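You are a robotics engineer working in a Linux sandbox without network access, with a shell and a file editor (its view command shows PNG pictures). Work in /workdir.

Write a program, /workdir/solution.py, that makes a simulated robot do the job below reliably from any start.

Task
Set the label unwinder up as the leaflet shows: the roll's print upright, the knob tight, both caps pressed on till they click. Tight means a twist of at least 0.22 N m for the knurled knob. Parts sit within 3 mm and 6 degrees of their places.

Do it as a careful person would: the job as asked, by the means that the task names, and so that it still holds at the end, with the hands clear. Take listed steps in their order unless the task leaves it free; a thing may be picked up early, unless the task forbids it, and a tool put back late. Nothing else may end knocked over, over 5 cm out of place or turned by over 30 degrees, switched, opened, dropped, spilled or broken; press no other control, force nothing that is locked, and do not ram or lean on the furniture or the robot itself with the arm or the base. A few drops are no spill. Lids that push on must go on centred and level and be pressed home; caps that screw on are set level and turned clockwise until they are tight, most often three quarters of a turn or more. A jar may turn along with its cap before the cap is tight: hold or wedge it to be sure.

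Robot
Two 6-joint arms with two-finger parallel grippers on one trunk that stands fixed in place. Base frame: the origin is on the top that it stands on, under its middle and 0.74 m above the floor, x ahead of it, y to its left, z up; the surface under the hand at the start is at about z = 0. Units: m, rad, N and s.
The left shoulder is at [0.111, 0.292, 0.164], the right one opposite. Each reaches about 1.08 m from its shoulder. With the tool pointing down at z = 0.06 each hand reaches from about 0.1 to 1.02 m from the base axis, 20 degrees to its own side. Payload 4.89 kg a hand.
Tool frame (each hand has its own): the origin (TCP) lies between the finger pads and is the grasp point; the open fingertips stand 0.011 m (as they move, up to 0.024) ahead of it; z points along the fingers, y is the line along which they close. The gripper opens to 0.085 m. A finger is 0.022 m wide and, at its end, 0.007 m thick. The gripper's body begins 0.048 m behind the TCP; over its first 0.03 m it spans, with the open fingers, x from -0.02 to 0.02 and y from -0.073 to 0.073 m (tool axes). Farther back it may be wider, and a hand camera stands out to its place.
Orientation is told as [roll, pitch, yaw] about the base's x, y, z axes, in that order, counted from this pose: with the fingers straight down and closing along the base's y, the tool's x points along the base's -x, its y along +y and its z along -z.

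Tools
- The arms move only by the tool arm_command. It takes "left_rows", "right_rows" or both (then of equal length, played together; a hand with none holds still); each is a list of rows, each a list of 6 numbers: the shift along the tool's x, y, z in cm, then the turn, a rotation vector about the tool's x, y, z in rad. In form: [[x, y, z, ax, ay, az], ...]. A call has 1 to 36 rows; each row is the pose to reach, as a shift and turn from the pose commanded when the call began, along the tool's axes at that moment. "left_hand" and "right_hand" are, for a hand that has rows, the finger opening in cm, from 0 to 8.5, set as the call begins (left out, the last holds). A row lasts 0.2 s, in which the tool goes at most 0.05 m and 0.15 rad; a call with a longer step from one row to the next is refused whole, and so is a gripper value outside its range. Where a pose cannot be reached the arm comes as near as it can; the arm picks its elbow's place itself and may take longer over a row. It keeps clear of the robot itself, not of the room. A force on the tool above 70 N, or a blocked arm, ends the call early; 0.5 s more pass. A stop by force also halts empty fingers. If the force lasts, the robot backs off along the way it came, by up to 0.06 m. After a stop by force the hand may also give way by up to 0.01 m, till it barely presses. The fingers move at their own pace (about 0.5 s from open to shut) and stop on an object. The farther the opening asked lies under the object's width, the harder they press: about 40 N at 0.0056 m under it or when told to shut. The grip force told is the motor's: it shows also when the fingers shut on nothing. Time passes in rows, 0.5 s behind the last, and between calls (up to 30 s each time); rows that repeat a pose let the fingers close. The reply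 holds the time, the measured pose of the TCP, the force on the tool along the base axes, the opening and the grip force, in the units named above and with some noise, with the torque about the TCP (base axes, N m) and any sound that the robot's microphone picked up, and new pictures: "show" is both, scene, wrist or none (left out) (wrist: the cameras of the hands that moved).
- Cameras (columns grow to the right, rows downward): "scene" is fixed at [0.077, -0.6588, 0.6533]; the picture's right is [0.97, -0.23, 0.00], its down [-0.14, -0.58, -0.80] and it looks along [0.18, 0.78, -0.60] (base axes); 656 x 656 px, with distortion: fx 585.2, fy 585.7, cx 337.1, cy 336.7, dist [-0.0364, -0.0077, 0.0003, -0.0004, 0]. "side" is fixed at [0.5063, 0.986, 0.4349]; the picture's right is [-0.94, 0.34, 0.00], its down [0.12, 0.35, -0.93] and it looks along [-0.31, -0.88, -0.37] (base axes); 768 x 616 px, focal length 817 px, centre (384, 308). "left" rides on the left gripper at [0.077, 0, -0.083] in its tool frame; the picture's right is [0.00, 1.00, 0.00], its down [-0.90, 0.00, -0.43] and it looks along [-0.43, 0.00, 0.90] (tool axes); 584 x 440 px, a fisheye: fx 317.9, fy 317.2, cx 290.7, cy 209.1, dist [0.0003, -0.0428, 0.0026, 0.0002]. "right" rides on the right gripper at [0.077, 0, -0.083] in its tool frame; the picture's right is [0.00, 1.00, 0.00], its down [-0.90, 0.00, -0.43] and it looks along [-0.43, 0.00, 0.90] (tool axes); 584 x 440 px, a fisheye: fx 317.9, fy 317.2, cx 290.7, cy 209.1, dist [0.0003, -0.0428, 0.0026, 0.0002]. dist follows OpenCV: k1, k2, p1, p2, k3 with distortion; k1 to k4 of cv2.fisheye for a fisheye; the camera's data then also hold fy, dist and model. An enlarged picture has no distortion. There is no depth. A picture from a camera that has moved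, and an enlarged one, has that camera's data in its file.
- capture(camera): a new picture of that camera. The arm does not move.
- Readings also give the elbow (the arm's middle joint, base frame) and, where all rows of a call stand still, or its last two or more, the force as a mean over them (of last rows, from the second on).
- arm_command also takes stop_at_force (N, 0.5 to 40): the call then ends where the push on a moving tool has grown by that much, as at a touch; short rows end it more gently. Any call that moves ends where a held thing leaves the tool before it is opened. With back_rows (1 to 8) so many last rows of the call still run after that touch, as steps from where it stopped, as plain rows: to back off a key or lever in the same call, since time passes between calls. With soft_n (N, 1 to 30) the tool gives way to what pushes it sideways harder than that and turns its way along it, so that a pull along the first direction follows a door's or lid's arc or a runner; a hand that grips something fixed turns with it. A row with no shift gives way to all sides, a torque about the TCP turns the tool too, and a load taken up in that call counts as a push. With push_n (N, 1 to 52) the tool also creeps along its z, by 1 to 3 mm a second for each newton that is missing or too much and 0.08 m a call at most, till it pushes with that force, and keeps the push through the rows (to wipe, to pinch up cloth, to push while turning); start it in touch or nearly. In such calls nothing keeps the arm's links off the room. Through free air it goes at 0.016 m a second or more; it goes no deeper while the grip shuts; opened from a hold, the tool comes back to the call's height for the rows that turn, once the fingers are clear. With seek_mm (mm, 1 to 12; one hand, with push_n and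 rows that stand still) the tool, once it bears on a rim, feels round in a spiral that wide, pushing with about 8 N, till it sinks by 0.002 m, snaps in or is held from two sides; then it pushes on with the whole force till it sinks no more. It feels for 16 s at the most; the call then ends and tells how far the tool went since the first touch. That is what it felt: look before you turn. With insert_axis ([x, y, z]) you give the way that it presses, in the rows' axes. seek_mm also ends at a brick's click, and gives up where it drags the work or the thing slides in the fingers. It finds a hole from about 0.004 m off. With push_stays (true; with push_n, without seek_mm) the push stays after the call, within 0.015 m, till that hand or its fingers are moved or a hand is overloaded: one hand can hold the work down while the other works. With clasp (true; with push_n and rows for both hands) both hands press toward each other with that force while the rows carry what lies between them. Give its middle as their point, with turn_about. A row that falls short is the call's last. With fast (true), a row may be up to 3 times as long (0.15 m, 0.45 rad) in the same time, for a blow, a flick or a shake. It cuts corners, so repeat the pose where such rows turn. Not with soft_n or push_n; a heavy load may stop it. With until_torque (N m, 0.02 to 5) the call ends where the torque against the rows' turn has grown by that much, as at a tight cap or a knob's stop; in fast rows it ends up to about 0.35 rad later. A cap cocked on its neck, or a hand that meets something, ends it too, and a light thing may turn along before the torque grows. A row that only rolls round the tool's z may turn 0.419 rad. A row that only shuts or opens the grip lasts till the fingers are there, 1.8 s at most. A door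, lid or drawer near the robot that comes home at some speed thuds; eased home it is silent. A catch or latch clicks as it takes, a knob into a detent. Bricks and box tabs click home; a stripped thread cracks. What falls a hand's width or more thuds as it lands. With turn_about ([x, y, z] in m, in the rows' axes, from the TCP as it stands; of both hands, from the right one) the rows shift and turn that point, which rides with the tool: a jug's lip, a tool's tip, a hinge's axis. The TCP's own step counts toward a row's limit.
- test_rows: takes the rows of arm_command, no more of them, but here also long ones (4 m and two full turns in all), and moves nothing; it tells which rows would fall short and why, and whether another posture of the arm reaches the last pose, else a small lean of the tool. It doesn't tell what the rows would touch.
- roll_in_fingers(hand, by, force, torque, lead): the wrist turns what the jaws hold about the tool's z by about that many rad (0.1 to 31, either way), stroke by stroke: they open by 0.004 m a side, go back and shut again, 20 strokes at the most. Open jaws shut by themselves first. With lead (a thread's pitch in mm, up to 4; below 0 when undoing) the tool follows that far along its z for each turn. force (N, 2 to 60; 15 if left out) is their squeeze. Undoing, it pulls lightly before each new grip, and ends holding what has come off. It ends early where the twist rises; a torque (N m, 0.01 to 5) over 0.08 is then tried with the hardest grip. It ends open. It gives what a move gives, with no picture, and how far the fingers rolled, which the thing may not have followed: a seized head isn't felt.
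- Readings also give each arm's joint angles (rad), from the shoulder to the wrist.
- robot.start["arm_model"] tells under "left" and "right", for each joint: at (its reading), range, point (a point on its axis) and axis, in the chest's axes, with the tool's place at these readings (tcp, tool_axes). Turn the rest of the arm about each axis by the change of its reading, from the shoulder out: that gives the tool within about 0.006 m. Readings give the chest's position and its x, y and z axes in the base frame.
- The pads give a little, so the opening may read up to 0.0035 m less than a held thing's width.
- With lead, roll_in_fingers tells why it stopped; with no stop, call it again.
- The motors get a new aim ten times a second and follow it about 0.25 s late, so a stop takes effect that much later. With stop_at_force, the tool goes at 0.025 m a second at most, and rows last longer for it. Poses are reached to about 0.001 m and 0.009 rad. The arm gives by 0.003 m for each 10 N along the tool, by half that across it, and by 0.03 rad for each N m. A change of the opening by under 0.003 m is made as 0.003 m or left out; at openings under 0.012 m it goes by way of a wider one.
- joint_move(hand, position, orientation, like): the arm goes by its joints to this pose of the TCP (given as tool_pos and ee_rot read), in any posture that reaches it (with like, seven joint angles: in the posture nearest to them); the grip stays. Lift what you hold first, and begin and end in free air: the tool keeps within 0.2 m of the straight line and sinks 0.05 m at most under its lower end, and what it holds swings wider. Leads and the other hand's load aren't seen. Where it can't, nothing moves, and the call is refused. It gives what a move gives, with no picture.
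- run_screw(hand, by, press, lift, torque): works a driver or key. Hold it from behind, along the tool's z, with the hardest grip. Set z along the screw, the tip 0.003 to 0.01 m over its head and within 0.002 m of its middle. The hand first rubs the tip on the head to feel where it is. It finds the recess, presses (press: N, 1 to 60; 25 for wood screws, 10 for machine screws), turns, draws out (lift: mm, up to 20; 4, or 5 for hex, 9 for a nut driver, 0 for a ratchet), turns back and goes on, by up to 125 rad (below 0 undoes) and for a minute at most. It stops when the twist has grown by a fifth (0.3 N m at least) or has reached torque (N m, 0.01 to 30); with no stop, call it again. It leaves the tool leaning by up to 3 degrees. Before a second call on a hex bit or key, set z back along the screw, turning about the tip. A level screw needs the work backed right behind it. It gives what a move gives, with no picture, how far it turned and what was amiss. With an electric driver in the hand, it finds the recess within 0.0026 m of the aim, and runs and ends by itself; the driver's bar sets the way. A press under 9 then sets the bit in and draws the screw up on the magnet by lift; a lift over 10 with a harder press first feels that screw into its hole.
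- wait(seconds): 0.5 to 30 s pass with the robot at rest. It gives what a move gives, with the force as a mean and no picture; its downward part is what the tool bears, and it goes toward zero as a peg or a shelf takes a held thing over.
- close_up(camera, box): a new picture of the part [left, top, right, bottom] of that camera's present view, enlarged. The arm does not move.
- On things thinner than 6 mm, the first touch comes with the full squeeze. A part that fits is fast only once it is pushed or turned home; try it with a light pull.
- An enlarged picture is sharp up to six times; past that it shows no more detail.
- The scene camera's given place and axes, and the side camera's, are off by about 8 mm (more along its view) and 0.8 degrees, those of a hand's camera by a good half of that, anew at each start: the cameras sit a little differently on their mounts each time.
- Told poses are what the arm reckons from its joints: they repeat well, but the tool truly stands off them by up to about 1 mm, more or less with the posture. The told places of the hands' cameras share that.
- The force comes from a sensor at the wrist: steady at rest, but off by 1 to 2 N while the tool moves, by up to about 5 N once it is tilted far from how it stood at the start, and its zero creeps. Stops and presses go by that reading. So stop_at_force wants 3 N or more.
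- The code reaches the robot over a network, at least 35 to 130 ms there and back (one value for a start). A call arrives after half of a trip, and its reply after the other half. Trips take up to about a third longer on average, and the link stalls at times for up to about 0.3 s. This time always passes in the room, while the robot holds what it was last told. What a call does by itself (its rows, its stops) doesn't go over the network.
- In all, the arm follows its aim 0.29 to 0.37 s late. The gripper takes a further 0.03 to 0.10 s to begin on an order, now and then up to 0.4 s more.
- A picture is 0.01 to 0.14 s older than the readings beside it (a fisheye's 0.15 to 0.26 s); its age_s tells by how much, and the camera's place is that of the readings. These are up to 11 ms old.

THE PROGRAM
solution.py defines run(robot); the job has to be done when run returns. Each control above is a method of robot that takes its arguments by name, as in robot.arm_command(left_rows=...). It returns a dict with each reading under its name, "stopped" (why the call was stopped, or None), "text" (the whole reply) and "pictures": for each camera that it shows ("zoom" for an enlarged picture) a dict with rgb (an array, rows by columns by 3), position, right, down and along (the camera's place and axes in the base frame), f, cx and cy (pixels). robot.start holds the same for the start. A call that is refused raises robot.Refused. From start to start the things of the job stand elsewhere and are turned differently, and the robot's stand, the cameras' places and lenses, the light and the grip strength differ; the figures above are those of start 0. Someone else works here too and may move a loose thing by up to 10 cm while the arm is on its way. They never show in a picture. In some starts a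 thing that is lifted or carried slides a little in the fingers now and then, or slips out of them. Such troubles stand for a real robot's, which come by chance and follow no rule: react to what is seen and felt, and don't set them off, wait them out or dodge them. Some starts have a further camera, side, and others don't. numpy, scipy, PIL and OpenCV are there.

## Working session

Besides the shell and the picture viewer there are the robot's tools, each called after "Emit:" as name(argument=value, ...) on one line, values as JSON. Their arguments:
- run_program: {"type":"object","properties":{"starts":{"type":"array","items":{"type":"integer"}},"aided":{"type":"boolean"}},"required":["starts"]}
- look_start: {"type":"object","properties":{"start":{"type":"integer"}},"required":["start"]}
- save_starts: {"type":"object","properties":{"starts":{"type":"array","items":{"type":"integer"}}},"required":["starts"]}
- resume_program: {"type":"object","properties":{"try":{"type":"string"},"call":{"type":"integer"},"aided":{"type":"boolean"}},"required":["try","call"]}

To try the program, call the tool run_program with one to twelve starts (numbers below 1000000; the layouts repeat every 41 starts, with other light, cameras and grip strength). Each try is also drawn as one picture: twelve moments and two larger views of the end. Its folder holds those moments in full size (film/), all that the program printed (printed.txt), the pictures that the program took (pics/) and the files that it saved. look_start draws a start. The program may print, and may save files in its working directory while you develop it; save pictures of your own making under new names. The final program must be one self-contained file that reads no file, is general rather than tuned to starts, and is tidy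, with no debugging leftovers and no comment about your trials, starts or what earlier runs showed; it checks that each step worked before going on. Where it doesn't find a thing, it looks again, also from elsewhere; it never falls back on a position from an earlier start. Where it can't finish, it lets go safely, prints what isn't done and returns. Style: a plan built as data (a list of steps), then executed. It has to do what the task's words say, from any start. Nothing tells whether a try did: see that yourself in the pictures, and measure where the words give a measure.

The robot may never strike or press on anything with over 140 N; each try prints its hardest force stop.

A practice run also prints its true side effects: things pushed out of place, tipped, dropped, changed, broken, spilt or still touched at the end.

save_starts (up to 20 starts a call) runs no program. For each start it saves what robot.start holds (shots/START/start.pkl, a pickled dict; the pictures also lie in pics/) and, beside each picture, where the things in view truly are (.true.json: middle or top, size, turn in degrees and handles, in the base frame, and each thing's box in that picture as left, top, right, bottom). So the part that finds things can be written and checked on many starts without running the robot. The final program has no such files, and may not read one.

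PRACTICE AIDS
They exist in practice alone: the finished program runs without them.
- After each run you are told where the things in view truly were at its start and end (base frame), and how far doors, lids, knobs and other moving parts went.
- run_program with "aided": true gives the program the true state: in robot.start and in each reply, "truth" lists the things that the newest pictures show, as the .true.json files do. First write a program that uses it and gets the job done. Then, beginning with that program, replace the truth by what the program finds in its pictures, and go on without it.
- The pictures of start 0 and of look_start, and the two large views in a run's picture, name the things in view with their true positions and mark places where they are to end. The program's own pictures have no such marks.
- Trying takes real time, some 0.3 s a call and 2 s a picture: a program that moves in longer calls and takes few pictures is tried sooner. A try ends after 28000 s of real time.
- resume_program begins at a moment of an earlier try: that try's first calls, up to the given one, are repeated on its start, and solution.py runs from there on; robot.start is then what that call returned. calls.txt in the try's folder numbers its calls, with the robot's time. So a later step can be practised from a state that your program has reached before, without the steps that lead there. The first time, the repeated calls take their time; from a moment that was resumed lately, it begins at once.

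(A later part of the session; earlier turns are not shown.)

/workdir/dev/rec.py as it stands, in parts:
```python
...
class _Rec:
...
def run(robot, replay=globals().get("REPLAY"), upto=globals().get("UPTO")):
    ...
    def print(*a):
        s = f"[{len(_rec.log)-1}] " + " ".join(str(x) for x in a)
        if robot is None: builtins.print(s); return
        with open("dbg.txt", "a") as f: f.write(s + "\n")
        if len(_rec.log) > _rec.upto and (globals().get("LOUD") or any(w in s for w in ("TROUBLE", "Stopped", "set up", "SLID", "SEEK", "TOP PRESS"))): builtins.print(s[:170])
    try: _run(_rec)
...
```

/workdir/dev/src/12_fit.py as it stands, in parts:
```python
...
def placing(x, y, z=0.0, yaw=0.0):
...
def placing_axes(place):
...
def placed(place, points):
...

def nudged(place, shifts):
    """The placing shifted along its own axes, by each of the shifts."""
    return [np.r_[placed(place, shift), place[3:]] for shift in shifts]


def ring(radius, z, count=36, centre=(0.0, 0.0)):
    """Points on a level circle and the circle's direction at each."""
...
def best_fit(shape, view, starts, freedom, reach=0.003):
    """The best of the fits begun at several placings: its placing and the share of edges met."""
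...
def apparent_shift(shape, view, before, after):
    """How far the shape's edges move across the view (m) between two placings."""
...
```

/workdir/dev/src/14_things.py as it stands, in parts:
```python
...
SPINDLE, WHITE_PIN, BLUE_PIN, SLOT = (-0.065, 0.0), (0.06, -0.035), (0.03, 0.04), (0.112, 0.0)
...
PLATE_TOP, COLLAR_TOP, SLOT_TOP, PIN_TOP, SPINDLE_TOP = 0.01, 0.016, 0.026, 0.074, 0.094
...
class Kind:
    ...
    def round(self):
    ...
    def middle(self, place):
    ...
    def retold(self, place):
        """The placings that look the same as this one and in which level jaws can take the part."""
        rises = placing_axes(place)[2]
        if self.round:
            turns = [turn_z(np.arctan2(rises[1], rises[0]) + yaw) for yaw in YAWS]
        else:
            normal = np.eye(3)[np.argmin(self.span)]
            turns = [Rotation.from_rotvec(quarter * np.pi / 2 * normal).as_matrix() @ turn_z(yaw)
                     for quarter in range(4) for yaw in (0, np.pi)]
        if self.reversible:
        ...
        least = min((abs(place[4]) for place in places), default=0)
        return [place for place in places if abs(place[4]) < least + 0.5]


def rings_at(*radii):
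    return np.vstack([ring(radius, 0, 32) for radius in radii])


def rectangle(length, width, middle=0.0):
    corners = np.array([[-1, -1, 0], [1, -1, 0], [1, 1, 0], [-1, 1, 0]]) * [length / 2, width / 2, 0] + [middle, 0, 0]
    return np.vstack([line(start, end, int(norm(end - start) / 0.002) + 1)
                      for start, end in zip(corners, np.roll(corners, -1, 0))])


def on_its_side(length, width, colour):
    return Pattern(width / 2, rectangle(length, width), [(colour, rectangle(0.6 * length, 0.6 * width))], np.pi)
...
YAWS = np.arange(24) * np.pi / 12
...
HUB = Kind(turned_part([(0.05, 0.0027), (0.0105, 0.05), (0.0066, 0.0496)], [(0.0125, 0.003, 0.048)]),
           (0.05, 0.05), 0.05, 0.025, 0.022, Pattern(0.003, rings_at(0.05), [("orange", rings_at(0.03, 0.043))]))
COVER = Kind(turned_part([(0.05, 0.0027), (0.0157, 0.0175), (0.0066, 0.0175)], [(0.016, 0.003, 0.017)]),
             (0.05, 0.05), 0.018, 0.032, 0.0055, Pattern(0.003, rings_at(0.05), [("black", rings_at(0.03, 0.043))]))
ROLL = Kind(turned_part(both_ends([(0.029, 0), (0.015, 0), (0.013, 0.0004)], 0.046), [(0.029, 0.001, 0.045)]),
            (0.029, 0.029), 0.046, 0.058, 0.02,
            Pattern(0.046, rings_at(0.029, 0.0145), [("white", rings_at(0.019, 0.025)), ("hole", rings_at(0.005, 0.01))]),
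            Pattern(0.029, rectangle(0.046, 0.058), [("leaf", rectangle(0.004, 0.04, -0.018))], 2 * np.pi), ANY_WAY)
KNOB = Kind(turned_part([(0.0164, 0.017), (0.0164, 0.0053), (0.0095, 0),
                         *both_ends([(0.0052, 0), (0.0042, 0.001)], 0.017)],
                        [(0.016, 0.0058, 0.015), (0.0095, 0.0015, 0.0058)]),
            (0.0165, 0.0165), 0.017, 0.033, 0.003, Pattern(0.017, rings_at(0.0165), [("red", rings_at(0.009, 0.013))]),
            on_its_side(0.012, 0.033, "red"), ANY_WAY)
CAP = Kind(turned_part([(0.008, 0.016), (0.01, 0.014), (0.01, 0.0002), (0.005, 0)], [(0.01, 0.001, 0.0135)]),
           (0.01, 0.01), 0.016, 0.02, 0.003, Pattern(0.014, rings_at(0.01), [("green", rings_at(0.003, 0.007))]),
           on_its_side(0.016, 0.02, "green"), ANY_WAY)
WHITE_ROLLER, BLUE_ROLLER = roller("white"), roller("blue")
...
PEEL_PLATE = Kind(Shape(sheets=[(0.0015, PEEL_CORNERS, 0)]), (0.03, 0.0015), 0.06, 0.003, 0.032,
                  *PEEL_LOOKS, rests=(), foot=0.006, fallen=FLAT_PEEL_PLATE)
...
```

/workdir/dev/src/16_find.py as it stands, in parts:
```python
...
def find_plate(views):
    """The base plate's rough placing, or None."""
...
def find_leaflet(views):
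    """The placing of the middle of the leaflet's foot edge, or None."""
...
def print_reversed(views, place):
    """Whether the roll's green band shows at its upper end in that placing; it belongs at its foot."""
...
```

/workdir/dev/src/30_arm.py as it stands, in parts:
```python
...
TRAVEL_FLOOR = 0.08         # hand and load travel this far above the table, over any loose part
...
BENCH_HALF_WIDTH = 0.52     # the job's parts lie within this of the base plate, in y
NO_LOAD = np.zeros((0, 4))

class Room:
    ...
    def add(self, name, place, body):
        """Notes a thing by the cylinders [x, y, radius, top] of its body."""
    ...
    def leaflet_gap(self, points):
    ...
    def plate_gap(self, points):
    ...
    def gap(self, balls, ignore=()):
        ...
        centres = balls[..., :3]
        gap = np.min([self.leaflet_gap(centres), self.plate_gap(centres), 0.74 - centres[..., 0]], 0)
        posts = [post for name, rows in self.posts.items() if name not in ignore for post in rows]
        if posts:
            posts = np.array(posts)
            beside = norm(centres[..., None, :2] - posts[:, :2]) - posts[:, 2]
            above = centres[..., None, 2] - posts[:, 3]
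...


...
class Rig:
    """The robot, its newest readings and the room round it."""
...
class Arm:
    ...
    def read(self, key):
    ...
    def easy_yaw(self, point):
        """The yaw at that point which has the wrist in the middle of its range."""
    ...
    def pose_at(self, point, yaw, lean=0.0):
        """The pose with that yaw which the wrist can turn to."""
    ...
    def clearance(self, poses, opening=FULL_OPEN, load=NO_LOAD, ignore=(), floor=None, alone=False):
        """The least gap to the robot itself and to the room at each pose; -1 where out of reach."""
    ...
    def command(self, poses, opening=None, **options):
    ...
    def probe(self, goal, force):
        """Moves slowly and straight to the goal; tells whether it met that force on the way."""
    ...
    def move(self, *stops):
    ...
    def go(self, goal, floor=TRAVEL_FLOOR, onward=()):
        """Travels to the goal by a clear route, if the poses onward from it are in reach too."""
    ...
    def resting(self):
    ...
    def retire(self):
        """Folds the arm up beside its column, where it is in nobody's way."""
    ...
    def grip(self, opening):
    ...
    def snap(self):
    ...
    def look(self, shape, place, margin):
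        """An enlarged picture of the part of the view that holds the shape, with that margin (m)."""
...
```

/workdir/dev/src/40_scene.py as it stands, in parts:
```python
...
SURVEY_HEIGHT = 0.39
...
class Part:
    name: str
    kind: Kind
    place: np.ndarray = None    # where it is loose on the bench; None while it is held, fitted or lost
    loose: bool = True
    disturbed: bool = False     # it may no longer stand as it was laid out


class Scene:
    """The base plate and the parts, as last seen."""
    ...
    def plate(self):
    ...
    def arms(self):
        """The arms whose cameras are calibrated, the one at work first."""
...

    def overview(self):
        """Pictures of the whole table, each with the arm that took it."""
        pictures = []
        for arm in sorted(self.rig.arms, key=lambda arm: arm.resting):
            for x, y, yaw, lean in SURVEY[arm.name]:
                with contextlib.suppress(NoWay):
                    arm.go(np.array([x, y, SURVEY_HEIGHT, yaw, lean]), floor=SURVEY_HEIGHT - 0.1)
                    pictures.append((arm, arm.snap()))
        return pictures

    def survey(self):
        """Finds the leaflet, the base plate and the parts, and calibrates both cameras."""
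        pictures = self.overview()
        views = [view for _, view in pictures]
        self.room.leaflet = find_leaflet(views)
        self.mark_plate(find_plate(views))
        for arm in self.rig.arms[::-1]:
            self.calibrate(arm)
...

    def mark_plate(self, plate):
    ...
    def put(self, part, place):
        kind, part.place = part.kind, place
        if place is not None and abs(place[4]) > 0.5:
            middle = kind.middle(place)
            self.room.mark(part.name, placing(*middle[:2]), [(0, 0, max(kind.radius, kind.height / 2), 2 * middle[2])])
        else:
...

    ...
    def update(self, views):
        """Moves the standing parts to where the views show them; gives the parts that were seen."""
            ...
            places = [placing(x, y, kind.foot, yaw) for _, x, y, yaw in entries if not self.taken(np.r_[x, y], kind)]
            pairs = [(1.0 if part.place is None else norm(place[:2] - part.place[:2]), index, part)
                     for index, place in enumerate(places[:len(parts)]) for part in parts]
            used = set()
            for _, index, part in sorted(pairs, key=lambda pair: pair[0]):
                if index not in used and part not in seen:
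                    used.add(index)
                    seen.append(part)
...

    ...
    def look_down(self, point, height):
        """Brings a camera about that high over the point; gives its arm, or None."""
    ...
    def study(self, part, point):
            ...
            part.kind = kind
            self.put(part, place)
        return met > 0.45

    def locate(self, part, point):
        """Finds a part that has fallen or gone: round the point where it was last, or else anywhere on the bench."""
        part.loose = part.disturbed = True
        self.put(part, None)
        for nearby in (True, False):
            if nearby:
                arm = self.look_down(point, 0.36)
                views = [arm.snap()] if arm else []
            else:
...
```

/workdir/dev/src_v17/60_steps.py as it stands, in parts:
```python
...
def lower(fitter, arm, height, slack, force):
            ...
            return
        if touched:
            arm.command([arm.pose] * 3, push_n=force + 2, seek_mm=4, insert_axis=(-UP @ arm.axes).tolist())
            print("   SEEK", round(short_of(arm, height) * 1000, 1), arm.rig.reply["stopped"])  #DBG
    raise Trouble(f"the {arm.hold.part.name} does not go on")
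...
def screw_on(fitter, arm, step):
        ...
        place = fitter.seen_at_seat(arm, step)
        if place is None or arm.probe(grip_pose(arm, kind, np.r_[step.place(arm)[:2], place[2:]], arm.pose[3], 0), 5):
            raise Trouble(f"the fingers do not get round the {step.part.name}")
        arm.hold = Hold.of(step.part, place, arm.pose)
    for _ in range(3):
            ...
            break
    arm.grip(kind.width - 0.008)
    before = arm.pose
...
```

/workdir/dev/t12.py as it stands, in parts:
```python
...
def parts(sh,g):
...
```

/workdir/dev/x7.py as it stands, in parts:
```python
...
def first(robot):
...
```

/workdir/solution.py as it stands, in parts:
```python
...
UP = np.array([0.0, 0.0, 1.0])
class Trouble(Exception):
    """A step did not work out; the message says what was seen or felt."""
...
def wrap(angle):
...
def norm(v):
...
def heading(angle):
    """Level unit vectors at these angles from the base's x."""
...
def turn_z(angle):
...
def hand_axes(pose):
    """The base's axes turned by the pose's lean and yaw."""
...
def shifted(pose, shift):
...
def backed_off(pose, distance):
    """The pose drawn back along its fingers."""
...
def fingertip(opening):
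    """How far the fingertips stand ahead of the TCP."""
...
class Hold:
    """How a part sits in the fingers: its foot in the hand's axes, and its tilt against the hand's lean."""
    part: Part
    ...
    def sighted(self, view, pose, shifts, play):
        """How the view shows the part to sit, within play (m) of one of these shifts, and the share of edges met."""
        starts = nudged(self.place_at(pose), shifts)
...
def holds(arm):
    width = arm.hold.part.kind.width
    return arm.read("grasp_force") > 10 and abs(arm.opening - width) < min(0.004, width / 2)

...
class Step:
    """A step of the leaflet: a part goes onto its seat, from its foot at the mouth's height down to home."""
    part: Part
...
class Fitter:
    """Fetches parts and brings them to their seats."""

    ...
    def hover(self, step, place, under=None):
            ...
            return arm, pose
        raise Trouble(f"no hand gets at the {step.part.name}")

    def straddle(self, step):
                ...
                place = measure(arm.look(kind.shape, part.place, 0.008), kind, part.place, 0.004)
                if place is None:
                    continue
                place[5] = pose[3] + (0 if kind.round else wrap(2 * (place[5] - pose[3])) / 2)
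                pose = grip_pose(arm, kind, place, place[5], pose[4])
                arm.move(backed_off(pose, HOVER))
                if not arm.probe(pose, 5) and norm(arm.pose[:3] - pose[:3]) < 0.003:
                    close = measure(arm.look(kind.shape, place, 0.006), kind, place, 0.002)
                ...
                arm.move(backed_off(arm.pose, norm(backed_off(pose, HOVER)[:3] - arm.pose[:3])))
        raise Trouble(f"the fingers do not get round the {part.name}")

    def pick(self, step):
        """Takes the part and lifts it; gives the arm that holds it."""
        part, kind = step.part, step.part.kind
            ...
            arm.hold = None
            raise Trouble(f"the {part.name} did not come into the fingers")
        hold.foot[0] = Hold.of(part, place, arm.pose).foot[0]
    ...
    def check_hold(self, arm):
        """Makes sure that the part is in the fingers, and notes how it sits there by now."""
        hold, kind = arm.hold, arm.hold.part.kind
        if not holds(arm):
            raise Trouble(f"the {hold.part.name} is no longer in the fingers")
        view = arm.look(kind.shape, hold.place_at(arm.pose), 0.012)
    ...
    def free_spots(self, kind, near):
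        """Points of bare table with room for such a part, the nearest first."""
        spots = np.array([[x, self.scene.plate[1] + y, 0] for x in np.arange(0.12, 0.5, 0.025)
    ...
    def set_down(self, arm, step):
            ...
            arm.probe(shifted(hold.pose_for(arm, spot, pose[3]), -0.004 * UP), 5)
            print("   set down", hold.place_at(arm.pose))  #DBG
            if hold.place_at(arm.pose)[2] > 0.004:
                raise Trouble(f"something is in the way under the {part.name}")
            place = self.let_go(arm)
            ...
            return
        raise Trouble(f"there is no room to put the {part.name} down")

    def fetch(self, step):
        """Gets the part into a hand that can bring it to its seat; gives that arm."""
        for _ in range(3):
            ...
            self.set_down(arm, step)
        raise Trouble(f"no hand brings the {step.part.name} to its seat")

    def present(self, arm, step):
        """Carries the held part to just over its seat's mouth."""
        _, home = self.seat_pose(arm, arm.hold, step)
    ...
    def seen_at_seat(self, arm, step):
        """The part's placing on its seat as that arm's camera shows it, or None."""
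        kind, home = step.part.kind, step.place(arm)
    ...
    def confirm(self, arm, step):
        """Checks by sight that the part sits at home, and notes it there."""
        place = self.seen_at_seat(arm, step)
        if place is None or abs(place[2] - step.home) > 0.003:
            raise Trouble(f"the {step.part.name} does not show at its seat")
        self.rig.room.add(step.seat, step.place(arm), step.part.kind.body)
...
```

View /workdir/dev/o.png

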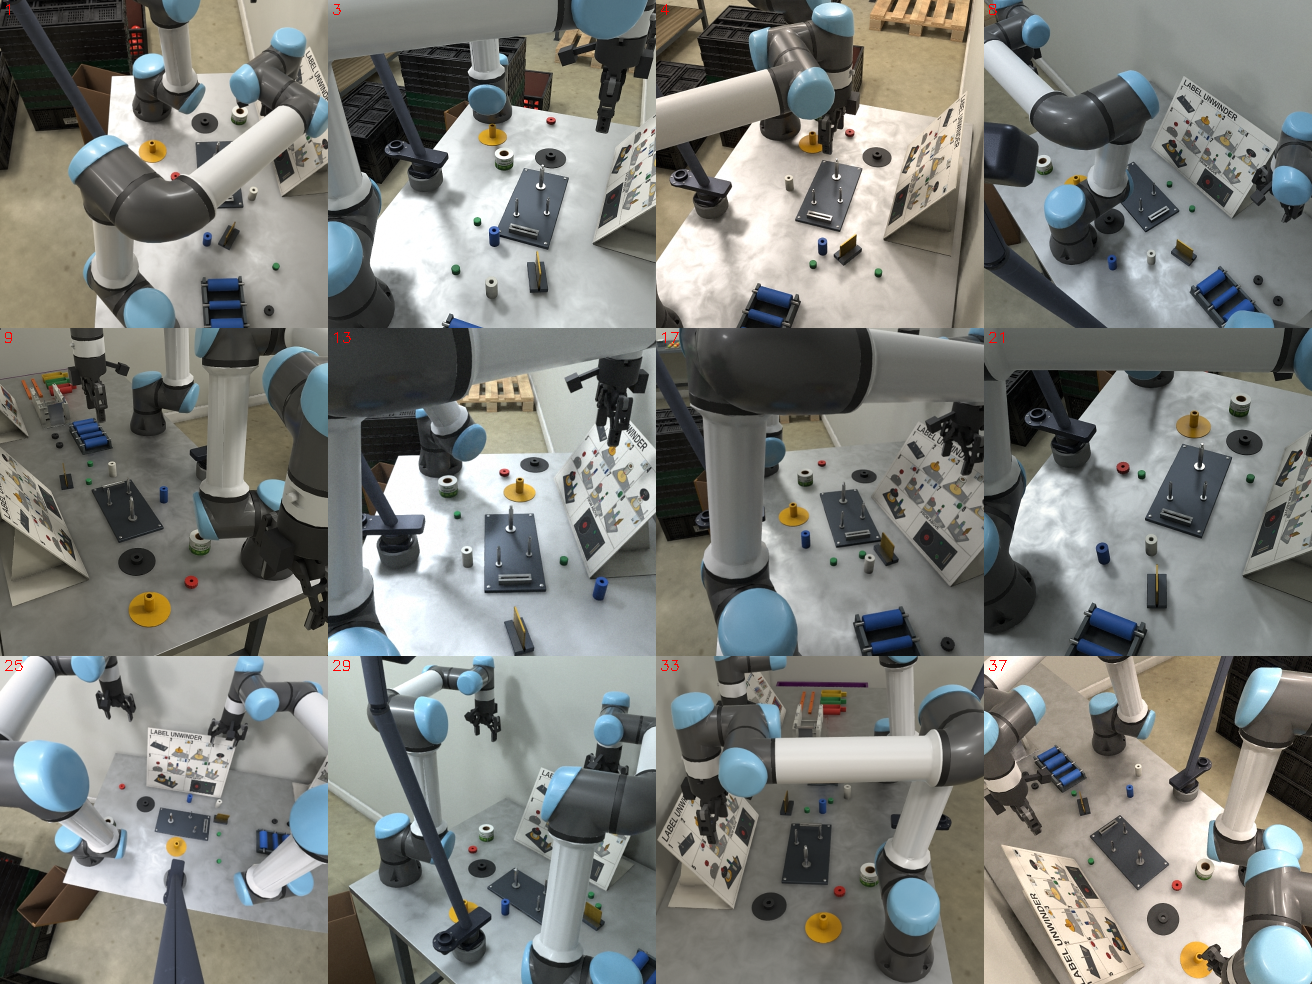

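```bash
cd /workdir/dev/src; cat > 50_hand.py <<'E'
# ---------------------------------------------------------------- handling parts

HOVER = 0.085               # how high the hand stands over a part while it looks at it
SLACK = 0.02                # how much wider than a part the fingers open
EASY, FIRM = 0.003, 0.008   # how much narrower than a part they are told to shut: to carry it, to push it on
MOST_LEAN = (-0.7, 0.87)    # from the one to the other, a held part turns by a right angle
LEANS = (0.0, 0.15, -0.15, 0.3, -0.3, 0.5, -0.5, *MOST_LEAN)
SLIDES = [[x, 0, z] for z in (0, -0.003, 0.003, -0.006, -0.009, -0.012, -0.016) for x in (0, -0.003, 0.003)]


@dataclass
class Hold:
    """How a part sits in the fingers: its foot in the hand's axes, and its tilt against the hand's lean."""
    part: Part
    foot: np.ndarray
    tilt: float
    origin: np.ndarray          # the placing that it was taken from
    sight: "Hold" = None        # the same as the hand's camera makes it out
    met: float = 0.0            # the share of its edges that the camera made out at first

    @classmethod
    def of(cls, part, place, pose):
        return cls(part, (place[:3] - pose[:3]) @ hand_axes(pose) * [1, 0, 1], wrap(place[4] - pose[4]), place)

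    def place_at(self, pose):
        return np.array([*(pose[:3] + hand_axes(pose) @ self.foot), 0, wrap(pose[4] + self.tilt), pose[3]])

    def pose_for(self, arm, place):
        """The pose that brings the part to that placing."""
        pose = arm.pose_at(place[:3], place[5], wrap(place[4] - self.tilt))
        return shifted(pose, -hand_axes(pose) @ self.foot)

    def rests(self):
        """The tilts at which the hand can leave the part on the table, with the tilts that it then settles to."""
        for rest in sorted({way * tilt for tilt in self.part.kind.rests for way in (1, -1)}, key=abs):
            tilt = np.clip(wrap(rest - self.tilt), *MOST_LEAN) + self.tilt
            if abs(wrap(tilt - rest)) < 0.25:
                yield tilt, rest

    def sighted(self, view, pose, shifts, play):
        """How the view shows the part to sit, within play (m) of one of these shifts, and the share of edges met."""
        starts = [shifted(pose, hand_axes(pose) @ shift) for shift in shifts]
        place, met = best_fit(self.part.kind.shape, view, [self.place_at(start) for start in starts],
                              [play, 0.002, play, 0.03, 12 * play, 0.03])
        return Hold.of(self.part, place, pose), met

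    @property
    def balls(self):
        return np.array([[*placed(self.place_at(np.zeros(5)), ball[:3]) * [-1, 1, -1], ball[3]]
                         for ball in self.part.kind.balls])


@dataclass
class Step:
    """A step of the leaflet: a part goes onto its seat, from its foot at the mouth's height down to home."""
    part: Part
    seat: tuple
    mouth: float
    home: float
    fasten: object
    lean: float                 # how far the hand may lean for it

    def place(self, arm):
        length, thickness = self.part.kind.span
        return placing(*placed(arm.plate, [*self.seat, self.home]), arm.plate[5] + np.pi / 2 * (length > thickness))


def finger_depth(slope):
    """How far the corners of a fingertip at that slope lie under the middle of its grip."""
    return 0.008 * np.cos(slope) + 0.011 * abs(np.sin(slope))


def grip_pose(arm, kind, place, lean):
    """The pose that takes the part at that placing, with the fingers clear of its foot and of the table."""
    askew = wrap(place[4] - lean)
    rise = kind.tips + finger_depth(askew)
    point = placed(place, (rise if abs(askew) < 0.55 else min(rise, 0.7 * kind.height)) * UP)
    thickness = 2 * (kind.middle(place)[2] - kind.lowest(place))
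    point[2] = max(point[2], kind.lowest(place) + min(0.002, thickness - 0.0037) + finger_depth(lean))
    return backed_off(arm.pose_at(point, place[5], lean), fingertip(kind.width) - 0.008)


def hovering(pose, share=1.0):
    """The pose drawn back along its fingers till it is clear of the parts."""
    return backed_off(pose, share * HOVER / np.cos(pose[4]))


def roominess(arm, poses, kind, ignore=()):
    """How much room each gripping pose has round its way in, less a little for a turned wrist."""
    ways = np.array([hovering(pose, share) for pose in poses for share in (0, 0.5, 1)])
    gaps = arm.clearance(ways, kind.width + SLACK, ignore=ignore, alone=True).reshape(-1, 3).min(1)
    return np.minimum(gaps, 0.03) - 0.001 * np.abs(ways[::3, 3] - arm.easy_yaw(poses[0]))


def holds(arm):
    return arm.read("grasp_force") > 6 and arm.opening > 0.0015


def measure(view, kind, place, reach):
    """Where the view shows the part on its support; None if it isn't within about reach (m) of that placing."""
    if kind is PEEL_PLATE:
        shifts = np.outer(np.linspace(-2, 2, 7), [reach, 0, 0])
    else:
        shifts = [[0, 0, 0], *reach * heading(np.arange(4) * np.pi / 2)]
    turn = 0 if kind.round and abs(np.sin(place[4])) < 0.5 else 20 * reach
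    starts = [place + [*turn_z(place[5]) @ shift, 0, 0, 0] for shift in shifts]
    place, met = best_fit(kind.shape, view, starts, [reach, reach, 0, 0, 0, turn], reach)
    print("   measure", place[[0,1,5]], round(met,2))  #DBG
    return place if met > 0.35 and not (kind is ROLL and print_reversed([view], place)) else None


class Fitter:
    """Fetches parts and brings them to their seats."""

    def __init__(self, scene):
        self.scene, self.rig = scene, scene.rig

    def seat_pose(self, arm, hold, step):
        """The roomiest pose that holds the part at home on its seat: its room and itself."""
        poses = [hold.pose_for(arm, place) for place in hold.part.kind.retold(step.place(arm))]
        rooms = roominess(arm, poses, hold.part.kind, [step.seat])
        return rooms.max(), poses[rooms.argmax()]

    def stages(self, arm, hold, step):
        """How often the part, so held, has to be put down before a hand brings it to its seat."""
        if abs(hold.tilt) < step.lean and self.seat_pose(arm, hold, step)[0] > 0.003:
            return 0
        return min((1 + round(abs(rest) / (np.pi / 2)) for _, rest in hold.rests()), default=np.inf)

    def grasps(self, step, place, leans=LEANS, room=0.003, under=None):
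        """Ways to take the part from that placing, the best first: (stages, arm, placing with the hand's yaw, pose)."""
        part, options = step.part, []
        told = part.kind.retold(place)
        for arm, lean, way in itertools.product(self.scene.arms, leans, (True, False)):
            places = [place for place in told if (wrap(place[4] - lean) > 0) == way]
            if not places:
                continue
            poses = [grip_pose(arm, part.kind, place, lean) for place in places]
            rooms = roominess(arm, poses, part.kind, [part.name, under])
            best = np.argmax(rooms - 0.1 * np.abs(np.array(places)[:, 3]))
            if rooms[best] > -0.003:
                stages = self.stages(arm, Hold.of(part, places[best], poses[best]), step) + (rooms[best] < room)
                cost = 0.08 * abs(lean) + 0.012 * arm.resting - rooms[best]
                options.append((stages, cost, arm, places[best], poses[best]))
        options.sort(key=lambda option: option[:2])
        return [(stages, *grasp) for stages, _, *grasp in options]

    def hover(self, step, place, under=None):
        """Brings an open hand over the part; gives the arm, the placing with the hand's yaw and the gripping pose."""
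        for stages, arm, place, pose in self.grasps(step, place, under=under):
            arm.grip(step.part.kind.width + SLACK)
            with contextlib.suppress(NoWay):
                arm.go(hovering(pose), onward=[pose])
                print(step.part.name, arm.name, pose, place[3:], "stages", stages)  #DBG
                return arm, place, pose
        raise Trouble(f"no hand gets at the {step.part.name}")

    def close_in(self, arm, kind, place, lean):
        """Puts the hovering fingers round a part; gives its placing as seen from there, or None."""
        place = measure(arm.look(kind.shape, place, 0.008), kind, place, 0.004)
        if place is None:
            return None
        pose = grip_pose(arm, kind, place, lean)
        arm.move(hovering(pose))
        if not arm.probe(pose, 5) and norm(arm.pose[:3] - pose[:3]) < 0.003:
            place = measure(arm.look(kind.shape, place, 0.006), kind, place, 0.002)
            if place is not None:
                return place
        arm.move(hovering(pose))
        return None

    def straddle(self, step):
        """Puts open fingers round the part, wherever it is by now; gives the arm and the part's placing."""
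        part = step.part
        for _ in range(5):
            if part.place is None:
                self.scene.locate(part)
            expected = part.place
            arm, place, pose = self.hover(step, expected)
            if part.disturbed or part in self.scene.update([arm.snap()]):
                if norm(part.place[:2] - expected[:2]) > 0.012:
                    continue
                place = self.close_in(arm, part.kind, part.kind.retold_like(part.place, place), pose[4])
                if place is not None:
                    return arm, place
            self.scene.put(part, None)
        raise Trouble(f"the fingers do not get round the {part.name}")

    def pick(self, step):
        """Takes the part and lifts it; gives the arm that holds it."""
        arm, place = self.straddle(step)
        part, kind = step.part, step.part.kind
        arm.grip(kind.width - EASY)
        print("   closed", arm.opening, arm.read("grasp_force"))  #DBG
        place = Hold.of(part, place, arm.pose).place_at(arm.pose)
        view = arm.look(kind.shape, place, 0.012)
        place = measure(view, kind, place, 0.002)
        if place is None or not holds(arm) or arm.opening > kind.width + 0.004:
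            raise Trouble(f"the {part.name} did not come into the fingers")
        hold = arm.hold = Hold.of(part, place, arm.pose)
        hold.sight, hold.met = hold.sighted(view, arm.pose, [[0, 0, 0]], 0.002)
        part.loose = False
        self.scene.put(part, None)
        arm.move(shifted(arm.pose, 0.012 * UP), hovering(arm.pose))
        return arm

    def check_hold(self, arm):
        """Makes sure that the part is in the fingers, and notes how it sits there by now."""
        hold, kind = arm.hold, arm.hold.part.kind
        if not holds(arm):
            raise Trouble(f"the {hold.part.name} is no longer in the fingers")
        view = arm.look(kind.shape, hold.place_at(arm.pose), 0.012)
        _, met_as_before = hold.sight.sighted(view, arm.pose, [[0, 0, 0]], 0)
        sight, met = hold.sight.sighted(view, arm.pose, SLIDES, 0.003)
        moved = apparent_shift(kind.shape, view, hold.sight.place_at(arm.pose), sight.place_at(arm.pose))
        print("   hold", ((sight.foot - hold.sight.foot) * 1000).round(1), round((sight.tilt - hold.sight.tilt) * 57, 1), round(moved * 1000, 1), np.round([hold.met, met_as_before, met], 2), "SLID" if moved > 0.001 and met > max(0.6 * hold.met, met_as_before + 0.1) else "")  #DBG
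        if moved > 0.001 and met > max(0.6 * hold.met, met_as_before + 0.1):
            hold.foot = hold.foot + sight.foot - hold.sight.foot
            hold.tilt, hold.sight = wrap(hold.tilt + sight.tilt - hold.sight.tilt), sight

    def free_spots(self, kind, near):
        """Points of bare table with room for such a part, the nearest first."""
        spots = np.array([[x, self.scene.plate[1] + y, 0] for x in np.arange(0.12, 0.5, 0.03)
                          for y in np.arange(-0.3, 0.301, 0.03)])
        balls = np.insert(spots + 0.005 * UP, 3, max(kind.radius, kind.height / 2), axis=1)[:, None]
        spots = spots[self.rig.room.gap(balls) > 0.025]
        return spots[np.argsort(norm(spots - near))]

    def resting_places(self, arm, step, stages):
        """Placings in which the hand can leave its part, so that it then takes fewer stages than these."""
        hold, kind = arm.hold, step.part.kind
        for (tilt, rest), spot in itertools.product(hold.rests(), self.free_spots(kind, arm.pose[:3])):
            places = [kind.resting(spot, tilt, yaw) for yaw in YAWS]
            rooms = roominess(arm, [hold.pose_for(arm, place) for place in places], kind)
            for index in np.argsort(-rooms)[:12 if abs(np.sin(rest)) > 0.5 else 1:3]:
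                if rooms[index] > 0.008:
                    onward = self.grasps(step, kind.resting(spot, rest, YAWS[index]), (0.0, *MOST_LEAN), 0.012)
                    if onward and onward[0][0] < stages:
                        yield places[index]
        if not kind.rests:
            yield hold.origin

    def set_down(self, arm, step, stages):
        """Leaves the held part on the table, at a place from which it takes fewer stages to its seat."""
        hold, part = arm.hold, step.part
        for place in itertools.islice(self.resting_places(arm, step, stages), 12):
            try:
                arm.go(hovering(hold.pose_for(arm, place)), onward=[hold.pose_for(arm, place)])
            except NoWay:
                continue
            self.scene.update([arm.snap()])
            if part.kind.rests and self.rig.room.gap(np.array([[[*place[:2], 0.005, part.kind.radius]]]))[0] < 0.015:
                continue
            self.check_hold(arm)
            pose = hold.pose_for(arm, place)
            if not arm.probe(shifted(pose, 0.02 * UP), 5):
                arm.probe(shifted(pose, -0.005 * UP), 5)
            print("   set down", place, (arm.pose - pose)[2])  #DBG
            if arm.pose[2] - pose[2] > 0.007:
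                self.rig.room.add("unknown", place, [(0, 0, 0.02, 0.05)])
                raise Trouble(f"something is in the way under the {part.name}")
            self.let_go(arm)
            part.loose = True
            self.scene.put(part, None if part.disturbed else place)
            return
        raise Trouble(f"there is no room to put the {part.name} down")

    def fetch(self, step):
        """Gets the part into a hand that can bring it to its seat; gives that arm."""
        for _ in range(6):
            arm = next((arm for arm in self.scene.arms if arm.hold), None) or self.pick(step)
            stages = self.stages(arm, arm.hold, step)
            if stages == 0:
                return arm
            self.set_down(arm, step, stages)
        raise Trouble(f"no hand brings the {step.part.name} to its seat")

    def present(self, arm, step):
        """Carries the held part to just over its seat's mouth."""
        hold = arm.hold
        _, home = self.seat_pose(arm, hold, step)
        arm.go(shifted(home, (max(step.mouth + 0.02, TRAVEL_FLOOR + 0.005) - step.home) * UP), onward=[home])
        arm.grip(step.part.kind.width - FIRM)
        self.check_hold(arm)
        if abs(hold.tilt) > step.lean + 0.05:
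            raise Trouble(f"the {step.part.name} has turned in the fingers")
        arm.move(hold.pose_for(arm, placing(*placed(arm.plate, [*step.seat, step.mouth + 0.008]), home[3])))

    def let_go(self, arm):
        """Opens the fingers and draws them clear."""
        part = arm.hold.part
        part.last_at = part.kind.middle(arm.hold.place_at(arm.pose))[:2]
        arm.hold = None
        arm.grip(part.kind.width + 0.014)
        arm.move(backed_off(arm.pose, max(0.05, 0.15 - arm.pose[2]) / np.cos(arm.pose[4])))

    def seen_at_seat(self, arm, step):
        """The part's placing on its seat as that arm's camera shows it, or None."""
        kind, home = step.part.kind, step.place(arm)
        starts = [home + [0, 0, rise, 0, 0, 0] for rise in np.arange(0, 0.01, 0.003)]
        view = arm.look(kind.shape, starts[1], 0.012)
        fits = [best_fit(kind.shape, view, [start], [0.001, 0.001, 0.003, 0.02, 0.02, 0], 0.002) for start in starts]
        place, met = max(fits, key=lambda entry: entry[1] - 25 * abs(entry[0][2] - step.home))
        print("   at seat", ((place - home) * 1000).round(1), round(met, 2))  #DBG
        return place if met > 0.3 and norm(place[:2] - home[:2]) < 0.003 else None

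    def confirm(self, arm, step):
        """Checks by sight that the part sits at home, and notes it there."""
        place = self.seen_at_seat(arm, step)
        if place is None or abs(place[2] - step.home) > 0.003:
            raise Trouble(f"the {step.part.name} does not show at its seat")
        self.rig.room.add(step.seat, step.place(arm), step.part.kind.body)

    def withdraw(self):
        """Brings the hands up and clear; gives the arm that still holds a part, if one does."""
        for arm in self.scene.arms:
            if arm.hold and holds(arm):
                lowest = arm.hold.part.kind.lowest(arm.hold.place_at(arm.pose))
                arm.move(shifted(arm.pose, max(SPINDLE_TOP + 0.02 - lowest, 0) * UP))
                return arm
            if arm.hold:
                self.let_go(arm)
            elif arm.pose[2] < 0.11:
                arm.grip(arm.opening + 0.014)
                arm.move(hovering(arm.pose))
        return None

    def recover(self, step):
        """Makes a fresh start possible after a mishap; gives an arm over the part's seat if the part is there."""
        part, arm = step.part, self.withdraw()
        part.disturbed = True
        if arm:
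            if part.kind.rests:
                self.set_down(arm, step, max(self.stages(arm, arm.hold, step), 1))
            return None
        home = step.place(self.scene.arms[0])
        if not part.loose and norm(part.last_at - home[:2]) < 0.06:
            arm, _, _ = self.hover(step, home, step.seat)
            if self.seen_at_seat(arm, step) is not None:
                return arm
        part.loose = True
        self.scene.put(part, None)
        return None
E
python3 - <<'E'
import re
def sub(f,a,b):
    s=open(f).read(); assert s.count(a)==1,(f,a,s.count(a)); open(f,'w').write(s.replace(a,b))
sub('12_fit.py','''def nudged(place, shifts):
    """The placing shifted along its own axes, by each of the shifts."""
    return [np.r_[placed(place, shift), place[3:]] for shift in shifts]


''','')
sub('14_things.py','''        return [place for place in places if abs(place[4]) < least + 0.5]
''','''        return [place for place in places if abs(place[4]) < least + 0.5]

    def retold_like(self, place, model):
        """Of the placings that look the same as this one, that which is turned most like the model."""
        return max(self.retold(place), key=lambda place: np.sum(placing_axes(place) * placing_axes(model)))

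    def settled(self, place, level):
        """The placing made exact if the part plainly rests on a level support at that height."""
        axis = placing_axes(place)[:, 2]
        for tilt in self.rests:
            if abs(np.arccos(axis[2]) - tilt) < 0.07 and abs(self.lowest(place) - level) < 0.003:
                return self.resting(np.r_[self.middle(place)[:2], level], tilt, np.arctan2(axis[1], axis[0]))
        return place
''')
sub('30_arm.py','''        gap = np.min([self.leaflet_gap(centres), self.plate_gap(centres), 0.74 - centres[..., 0]], 0)
''','''        gap = np.min([self.leaflet_gap(centres), self.plate_gap(centres), 0.74 - centres[..., 0]], 0)
        if self.plate is not None:
            next_door = ((centres - self.plate[:3]) @ heading(self.plate[5]) > NEXT_STATION) & (balls[..., 3] > 0.024)
            gap = np.where(next_door, np.minimum(gap, centres[..., 2] - 0.06), gap)
''')
sub('30_arm.py','''NO_LOAD =''','''NEXT_STATION = 0.34         # this far past the base plate's middle, only the fingers may come low
NO_LOAD =''')
sub('40_scene.py','''    loose: bool = True
''','''    last_at: np.ndarray = None  # the point of the table where it was last known to be
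    loose: bool = True
''')
sub('40_scene.py','''        kind, part.place = part.kind, place
''','''        kind, part.place = part.kind, place
        if place is not None:
            part.last_at = kind.middle(place)[:2]
''')
sub('40_scene.py','''            pairs = [(1.0 if part.place is None else norm(place[:2] - part.place[:2]), index, part)
                     for index, place in enumerate(places[:len(parts)]) for part in parts]
            used = set()
            for _, index, part in sorted(pairs, key=lambda pair: pair[0]):
                if index not in used and part not in seen:
''','''            pairs = [(0.1 if part.place is None else norm(place[:2] - part.place[:2]), index, part)
                     for index, place in enumerate(places) for part in parts]
            used = set()
            for way, index, part in sorted(pairs, key=lambda pair: pair[0] + 0.03 * pair[1]):
                if way < 0.15 and index not in used and part not in seen:
''')
sub('40_scene.py','''            self.put(part, place)
        return met > 0.45
''','''            self.put(part, kind.settled(place, point[2]))
        return met > 0.45
''')
sub('40_scene.py','''    def locate(self, part, point):
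        """Finds a part that has fallen or gone: round the point where it was last, or else anywhere on the bench."""
        part.loose = part.disturbed = True
        self.put(part, None)
        for nearby in (True, False):
            if nearby:
                arm = self.look_down(point, 0.36)
''','''    def locate(self, part):
        """Finds a part that has fallen or gone: round the point where it was last, or else anywhere on the bench."""
        part.disturbed = True
        for nearby in (True, False):
            if nearby:
                arm = self.look_down(self.plate[:2] if part.last_at is None else part.last_at, 0.36)
''')
sub('60_steps.py','''        if touched:
            arm.command(''','''        if touched:
            slack = max(slack, 0.004)
            arm.command(''')
sub('60_steps.py','''        if place is None or arm.probe(grip_pose(arm, kind, np.r_[step.place(arm)[:2], place[2:]], arm.pose[3], 0), 5):
            raise Trouble(f"the fingers do not get round the {step.part.name}")
        arm.hold''','''        if place is None:
            raise Trouble(f"the {step.part.name} does not show at its seat")
        place = placing(*step.place(arm)[:2], place[2], arm.pose[3])
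        if arm.probe(grip_pose(arm, kind, place, 0), 5):
            raise Trouble(f"the fingers do not get round the {step.part.name}")
        arm.hold''')
sub('60_steps.py','arm.grip(kind.width - 0.008)','arm.grip(kind.width - FIRM)')
E
cat > 90_run.py <<'E'
# ---------------------------------------------------------------- the job

PLAN = [
    # part, its kind, its seat, its foot's height at the seat's mouth and at home, how it goes on, most lean
    ("hub flange", HUB, SPINDLE, SPINDLE_TOP, COLLAR_TOP, slide_on, 0.35),
    ("label roll", ROLL, SPINDLE, SPINDLE_TOP, 0.019, slide_on, 0.35),
    ("cover flange", COVER, SPINDLE, SPINDLE_TOP, 0.066, slide_on, 0.35),
    ("knob", KNOB, SPINDLE, SPINDLE_TOP, 0.084, screw_on, 0.04),
    ("white roller", WHITE_ROLLER, WHITE_PIN, PIN_TOP, COLLAR_TOP, slide_on, 0.35),
    ("blue roller", BLUE_ROLLER, BLUE_PIN, PIN_TOP, COLLAR_TOP, slide_on, 0.35),
    ("white roller's cap", CAP, WHITE_PIN, PIN_TOP, 0.0665, press_on, 0.2),
    ("blue roller's cap", CAP, BLUE_PIN, PIN_TOP, 0.0665, press_on, 0.2),
    ("peel plate", PEEL_PLATE, SLOT, SLOT_TOP, PLATE_TOP, slide_on, 0.95),
]
ATTEMPTS = 6


def carry_out(fitter, step):
    """Does one step, and goes about it afresh after a mishap."""
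    fitter.rig.sounds.clear()
    for attempt in range(ATTEMPTS):
        try:
            arm = fitter.recover(step) if attempt else None
            if arm is None:
                arm = fitter.fetch(step)
                fitter.present(arm, step)
            step.fasten(fitter, arm, step)
            fitter.confirm(arm, step)
            return
        except Trouble as trouble:
            print(f"TROUBLE {trouble}")
            if "not to be seen" in str(trouble): break  #DBG
    with contextlib.suppress(Trouble):
        arm = fitter.withdraw()
        if arm:
            fitter.set_down(arm, step, np.inf)
    raise Trouble(f"the {step.part.name} could not be fitted")


def run(robot):
    rig = Rig(robot)
    steps = [Step(Part(name, kind), *rest) for name, kind, *rest in PLAN]
    scene = Scene(rig, [step.part for step in steps])
    fitter = Fitter(scene)
    try:
        scene.survey()
        while steps:
            carry_out(fitter, steps[0])
            steps.pop(0)
        print("The label unwinder is set up.")
    except Trouble as trouble:
        print(f"Stopped: {trouble}. Not done: {', '.join(step.part.name for step in steps)}.")
    for arm in rig.arms:
        with contextlib.suppress(Trouble):
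            arm.retire()
E
cd ..; sed -i 's/"SEEK", "TOP PRESS"/"SEEK", "TOP PRESS", "STUDY"/' rec.py; ./build.sh; python3 -m pyflakes ../solution.py 2>&1 | head; grep -n nudged src/*
```

```text
python3.13: No module named pyflakes
```

```bash
cd /workdir/dev/src; python3 - <<'E'
def sub(f,a,b):
    s=open(f).read(); assert s.count(a)==1,(f,a,s.count(a)); open(f,'w').write(s.replace(a,b))
sub('50_hand.py','''        arm.hold = None
        arm.grip(part.kind.width + 0.014)
        arm.move(backed_off(arm.pose, max(0.05, 0.15 - arm.pose[2]) / np.cos(arm.pose[4])))
''','''        arm.hold = None
        draw_back(arm, part.kind.width + 0.014)
''')
sub('50_hand.py','''            elif arm.pose[2] < 0.11:
                arm.grip(arm.opening + 0.014)
                arm.move(hovering(arm.pose))
''','''            elif arm.pose[2] < 0.14:
                draw_back(arm, arm.opening + 0.014)
''')
sub('50_hand.py','''def measure(view''','''def draw_back(arm, opening):
    arm.grip(opening)
    arm.move(backed_off(arm.pose, max(0.05, 0.15 - arm.pose[2]) / np.cos(arm.pose[4])))


def measure(view''')
sub('50_hand.py','''for stages, _, *grasp in options]''','''for stages, _, *grasp in options if stages < np.inf]''')
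sub('40_scene.py','''    def overview(self):
        """Pictures of the whole table, each with the arm that took it."""
''','''    def overview(self, shift=(0.0, 0.0, 0.0)):
        """Pictures of the whole table, each with the arm that took it."""
''')
sub('40_scene.py','''arm.go(np.array([x, y, SURVEY_HEIGHT, yaw, lean]), floor''','''arm.go(shifted(np.array([x, y, SURVEY_HEIGHT, yaw, lean]), shift), floor''')
sub('40_scene.py','''        pictures = self.overview()
        views = [view for _, view in pictures]
        self.room.leaflet = find_leaflet(views)
        self.mark_plate(find_plate(views))
''','''        pictures = []
        for shift in ((0, 0, 0), (0.03, 0.1, 0.02), (-0.03, -0.1, 0.02)):
            pictures += self.overview(shift)
            views = [view for _, view in pictures]
            self.room.leaflet, plate = find_leaflet(views), find_plate(views)
            if self.room.leaflet is not None and plate is not None:
                break
        print("SURVEY", len(views), self.room.leaflet, plate)  #DBG
        self.mark_plate(plate)
''')
E
cd ..; cat x7.py
```

```text
def say(A,tag):
    r=A.rig.reply
    print(tag,A.pose,'F',A.read('contact_force'),'T',A.read('wrist_torque'),'w',A.read('width'),A.read('grasp_force'),'foot',A.hold.place_at(A.pose)[2].round(4) if A.hold else '',[l[:330] for l in r['text'].split('\n') if not l.startswith(('left_','right_','chest','time','left joints','right joints'))])
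def mk():
    return {n:Step(Part(n,k),seat,mouth,home,None,lean) for n,k,seat,mouth,home,lean in [("hub",HUB,SPINDLE,.094,.016,.3),("roll",ROLL,SPINDLE,.094,.019,.3),("cover",COVER,SPINDLE,.094,.066,.3),("knob",KNOB,SPINDLE,.094,.084,0),("white",WHITE_ROLLER,WHITE_PIN,.074,.016,.3),("blue",BLUE_ROLLER,BLUE_PIN,.074,.016,.3),("cap1",CAP,WHITE_PIN,.074,.066,.15),("cap2",CAP,BLUE_PIN,.074,.066,.15),("peel",PEEL_PLATE,SLOT,.026,.01,.5)]}
def fitted(F,st,pl):
    F.rig.room.mark('tmp',pl,st.part.kind.body); F.rig.room.posts[st.seat]+=F.rig.room.posts.pop('tmp')
def simple(F,st,f=8):
    A=F.pick(st); home=F.present(A,st); A.probe(shifted(home,-.004*UP),f); say(A,'in'); pl=F.let_go(A); fitted(F,st,pl)
def first(robot):
    rig=Rig(robot); S=mk(); sc=Scene(rig,[s.part for s in S.values()]); sc.survey(); F=Fitter(sc)
    for n in ('hub','roll','cover','white','blue'): simple(F,S[n])
    st=S['knob']; A=F.pick(st); home=F.present(A,st); A.probe(shifted(home,-.004*UP),5); say(A,'in')
    return F,S,A,home
def second(robot):
    F,S,A,home=first(robot); st=S['knob']; k=KNOB
    pl=F.let_go(A); print(pl)
    g=grip_pose(A,k,pl,A.pose[3],0); A.move(shifted(g,.03*UP))
    v=A.look(k.shape,pl,.01); print(fit(k.shape,[v],pl,[.003,.003,.003,.05,.05,0],[.003,.002,.001,.0005]))
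    A.probe(g,5); say(A,'regrip')
    A.grip(k.width-.008); say(A,'closed'); A.hold=Hold.of(st.part,pl,A.pose)
    for i in range(4):
        F.rig.call('roll_in_fingers',hand=A.name,by=12,force=20,torque=.3,lead=1.25); say(A,'roll')
        v=A.look(k.shape,pl,.01); pl,_,met=fit(k.shape,[v],A.hold.place_at(A.pose),[.001,.001,.003,.05,.05,0],[.003,.002,.001,.0005]); print(pl,met)
    return F,S,A,pl
def run(robot):
    F,S,A,pl=second(robot); k=KNOB
    for T in (.25,.35,.5):
        A.grip(k.width-.008); say(A,'closed')
        p=A.pose; A.command([p+[0,0,0,-.02*i,0] for i in range(1,26)],until_torque=T); say(A,'twist'); 
        A.grip(k.width+.012); say(A,'open')
    pl=F.let_go(A); fitted(F,S['knob'],pl)
    st=S['cap1']; A=F.pick(st); home=F.present(A,st); A.probe(shifted(home,-.004*UP),5); say(A,'touch')
    for f in (8,12,16,20,25,30):
        A.command([A.pose]*5,push_n=f); say(A,f'push{f}')
    A.probe(shifted(A.pose,.004*UP),5); say(A,'pull')
    pl=F.let_go(A); fitted(F,st,pl); A.look(CAP.shape,pl,.02)
    st=S['cap2']; A=F.pick(st); home=F.present(A,st); A.probe(shifted(home,-.012*UP),35); say(A,'touch35')
    pl=F.let_go(A); fitted(F,st,pl); A.look(CAP.shape,pl,.02)
    simple(F,S['peel']); A.look(PLATE,A.plate,.01)
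```

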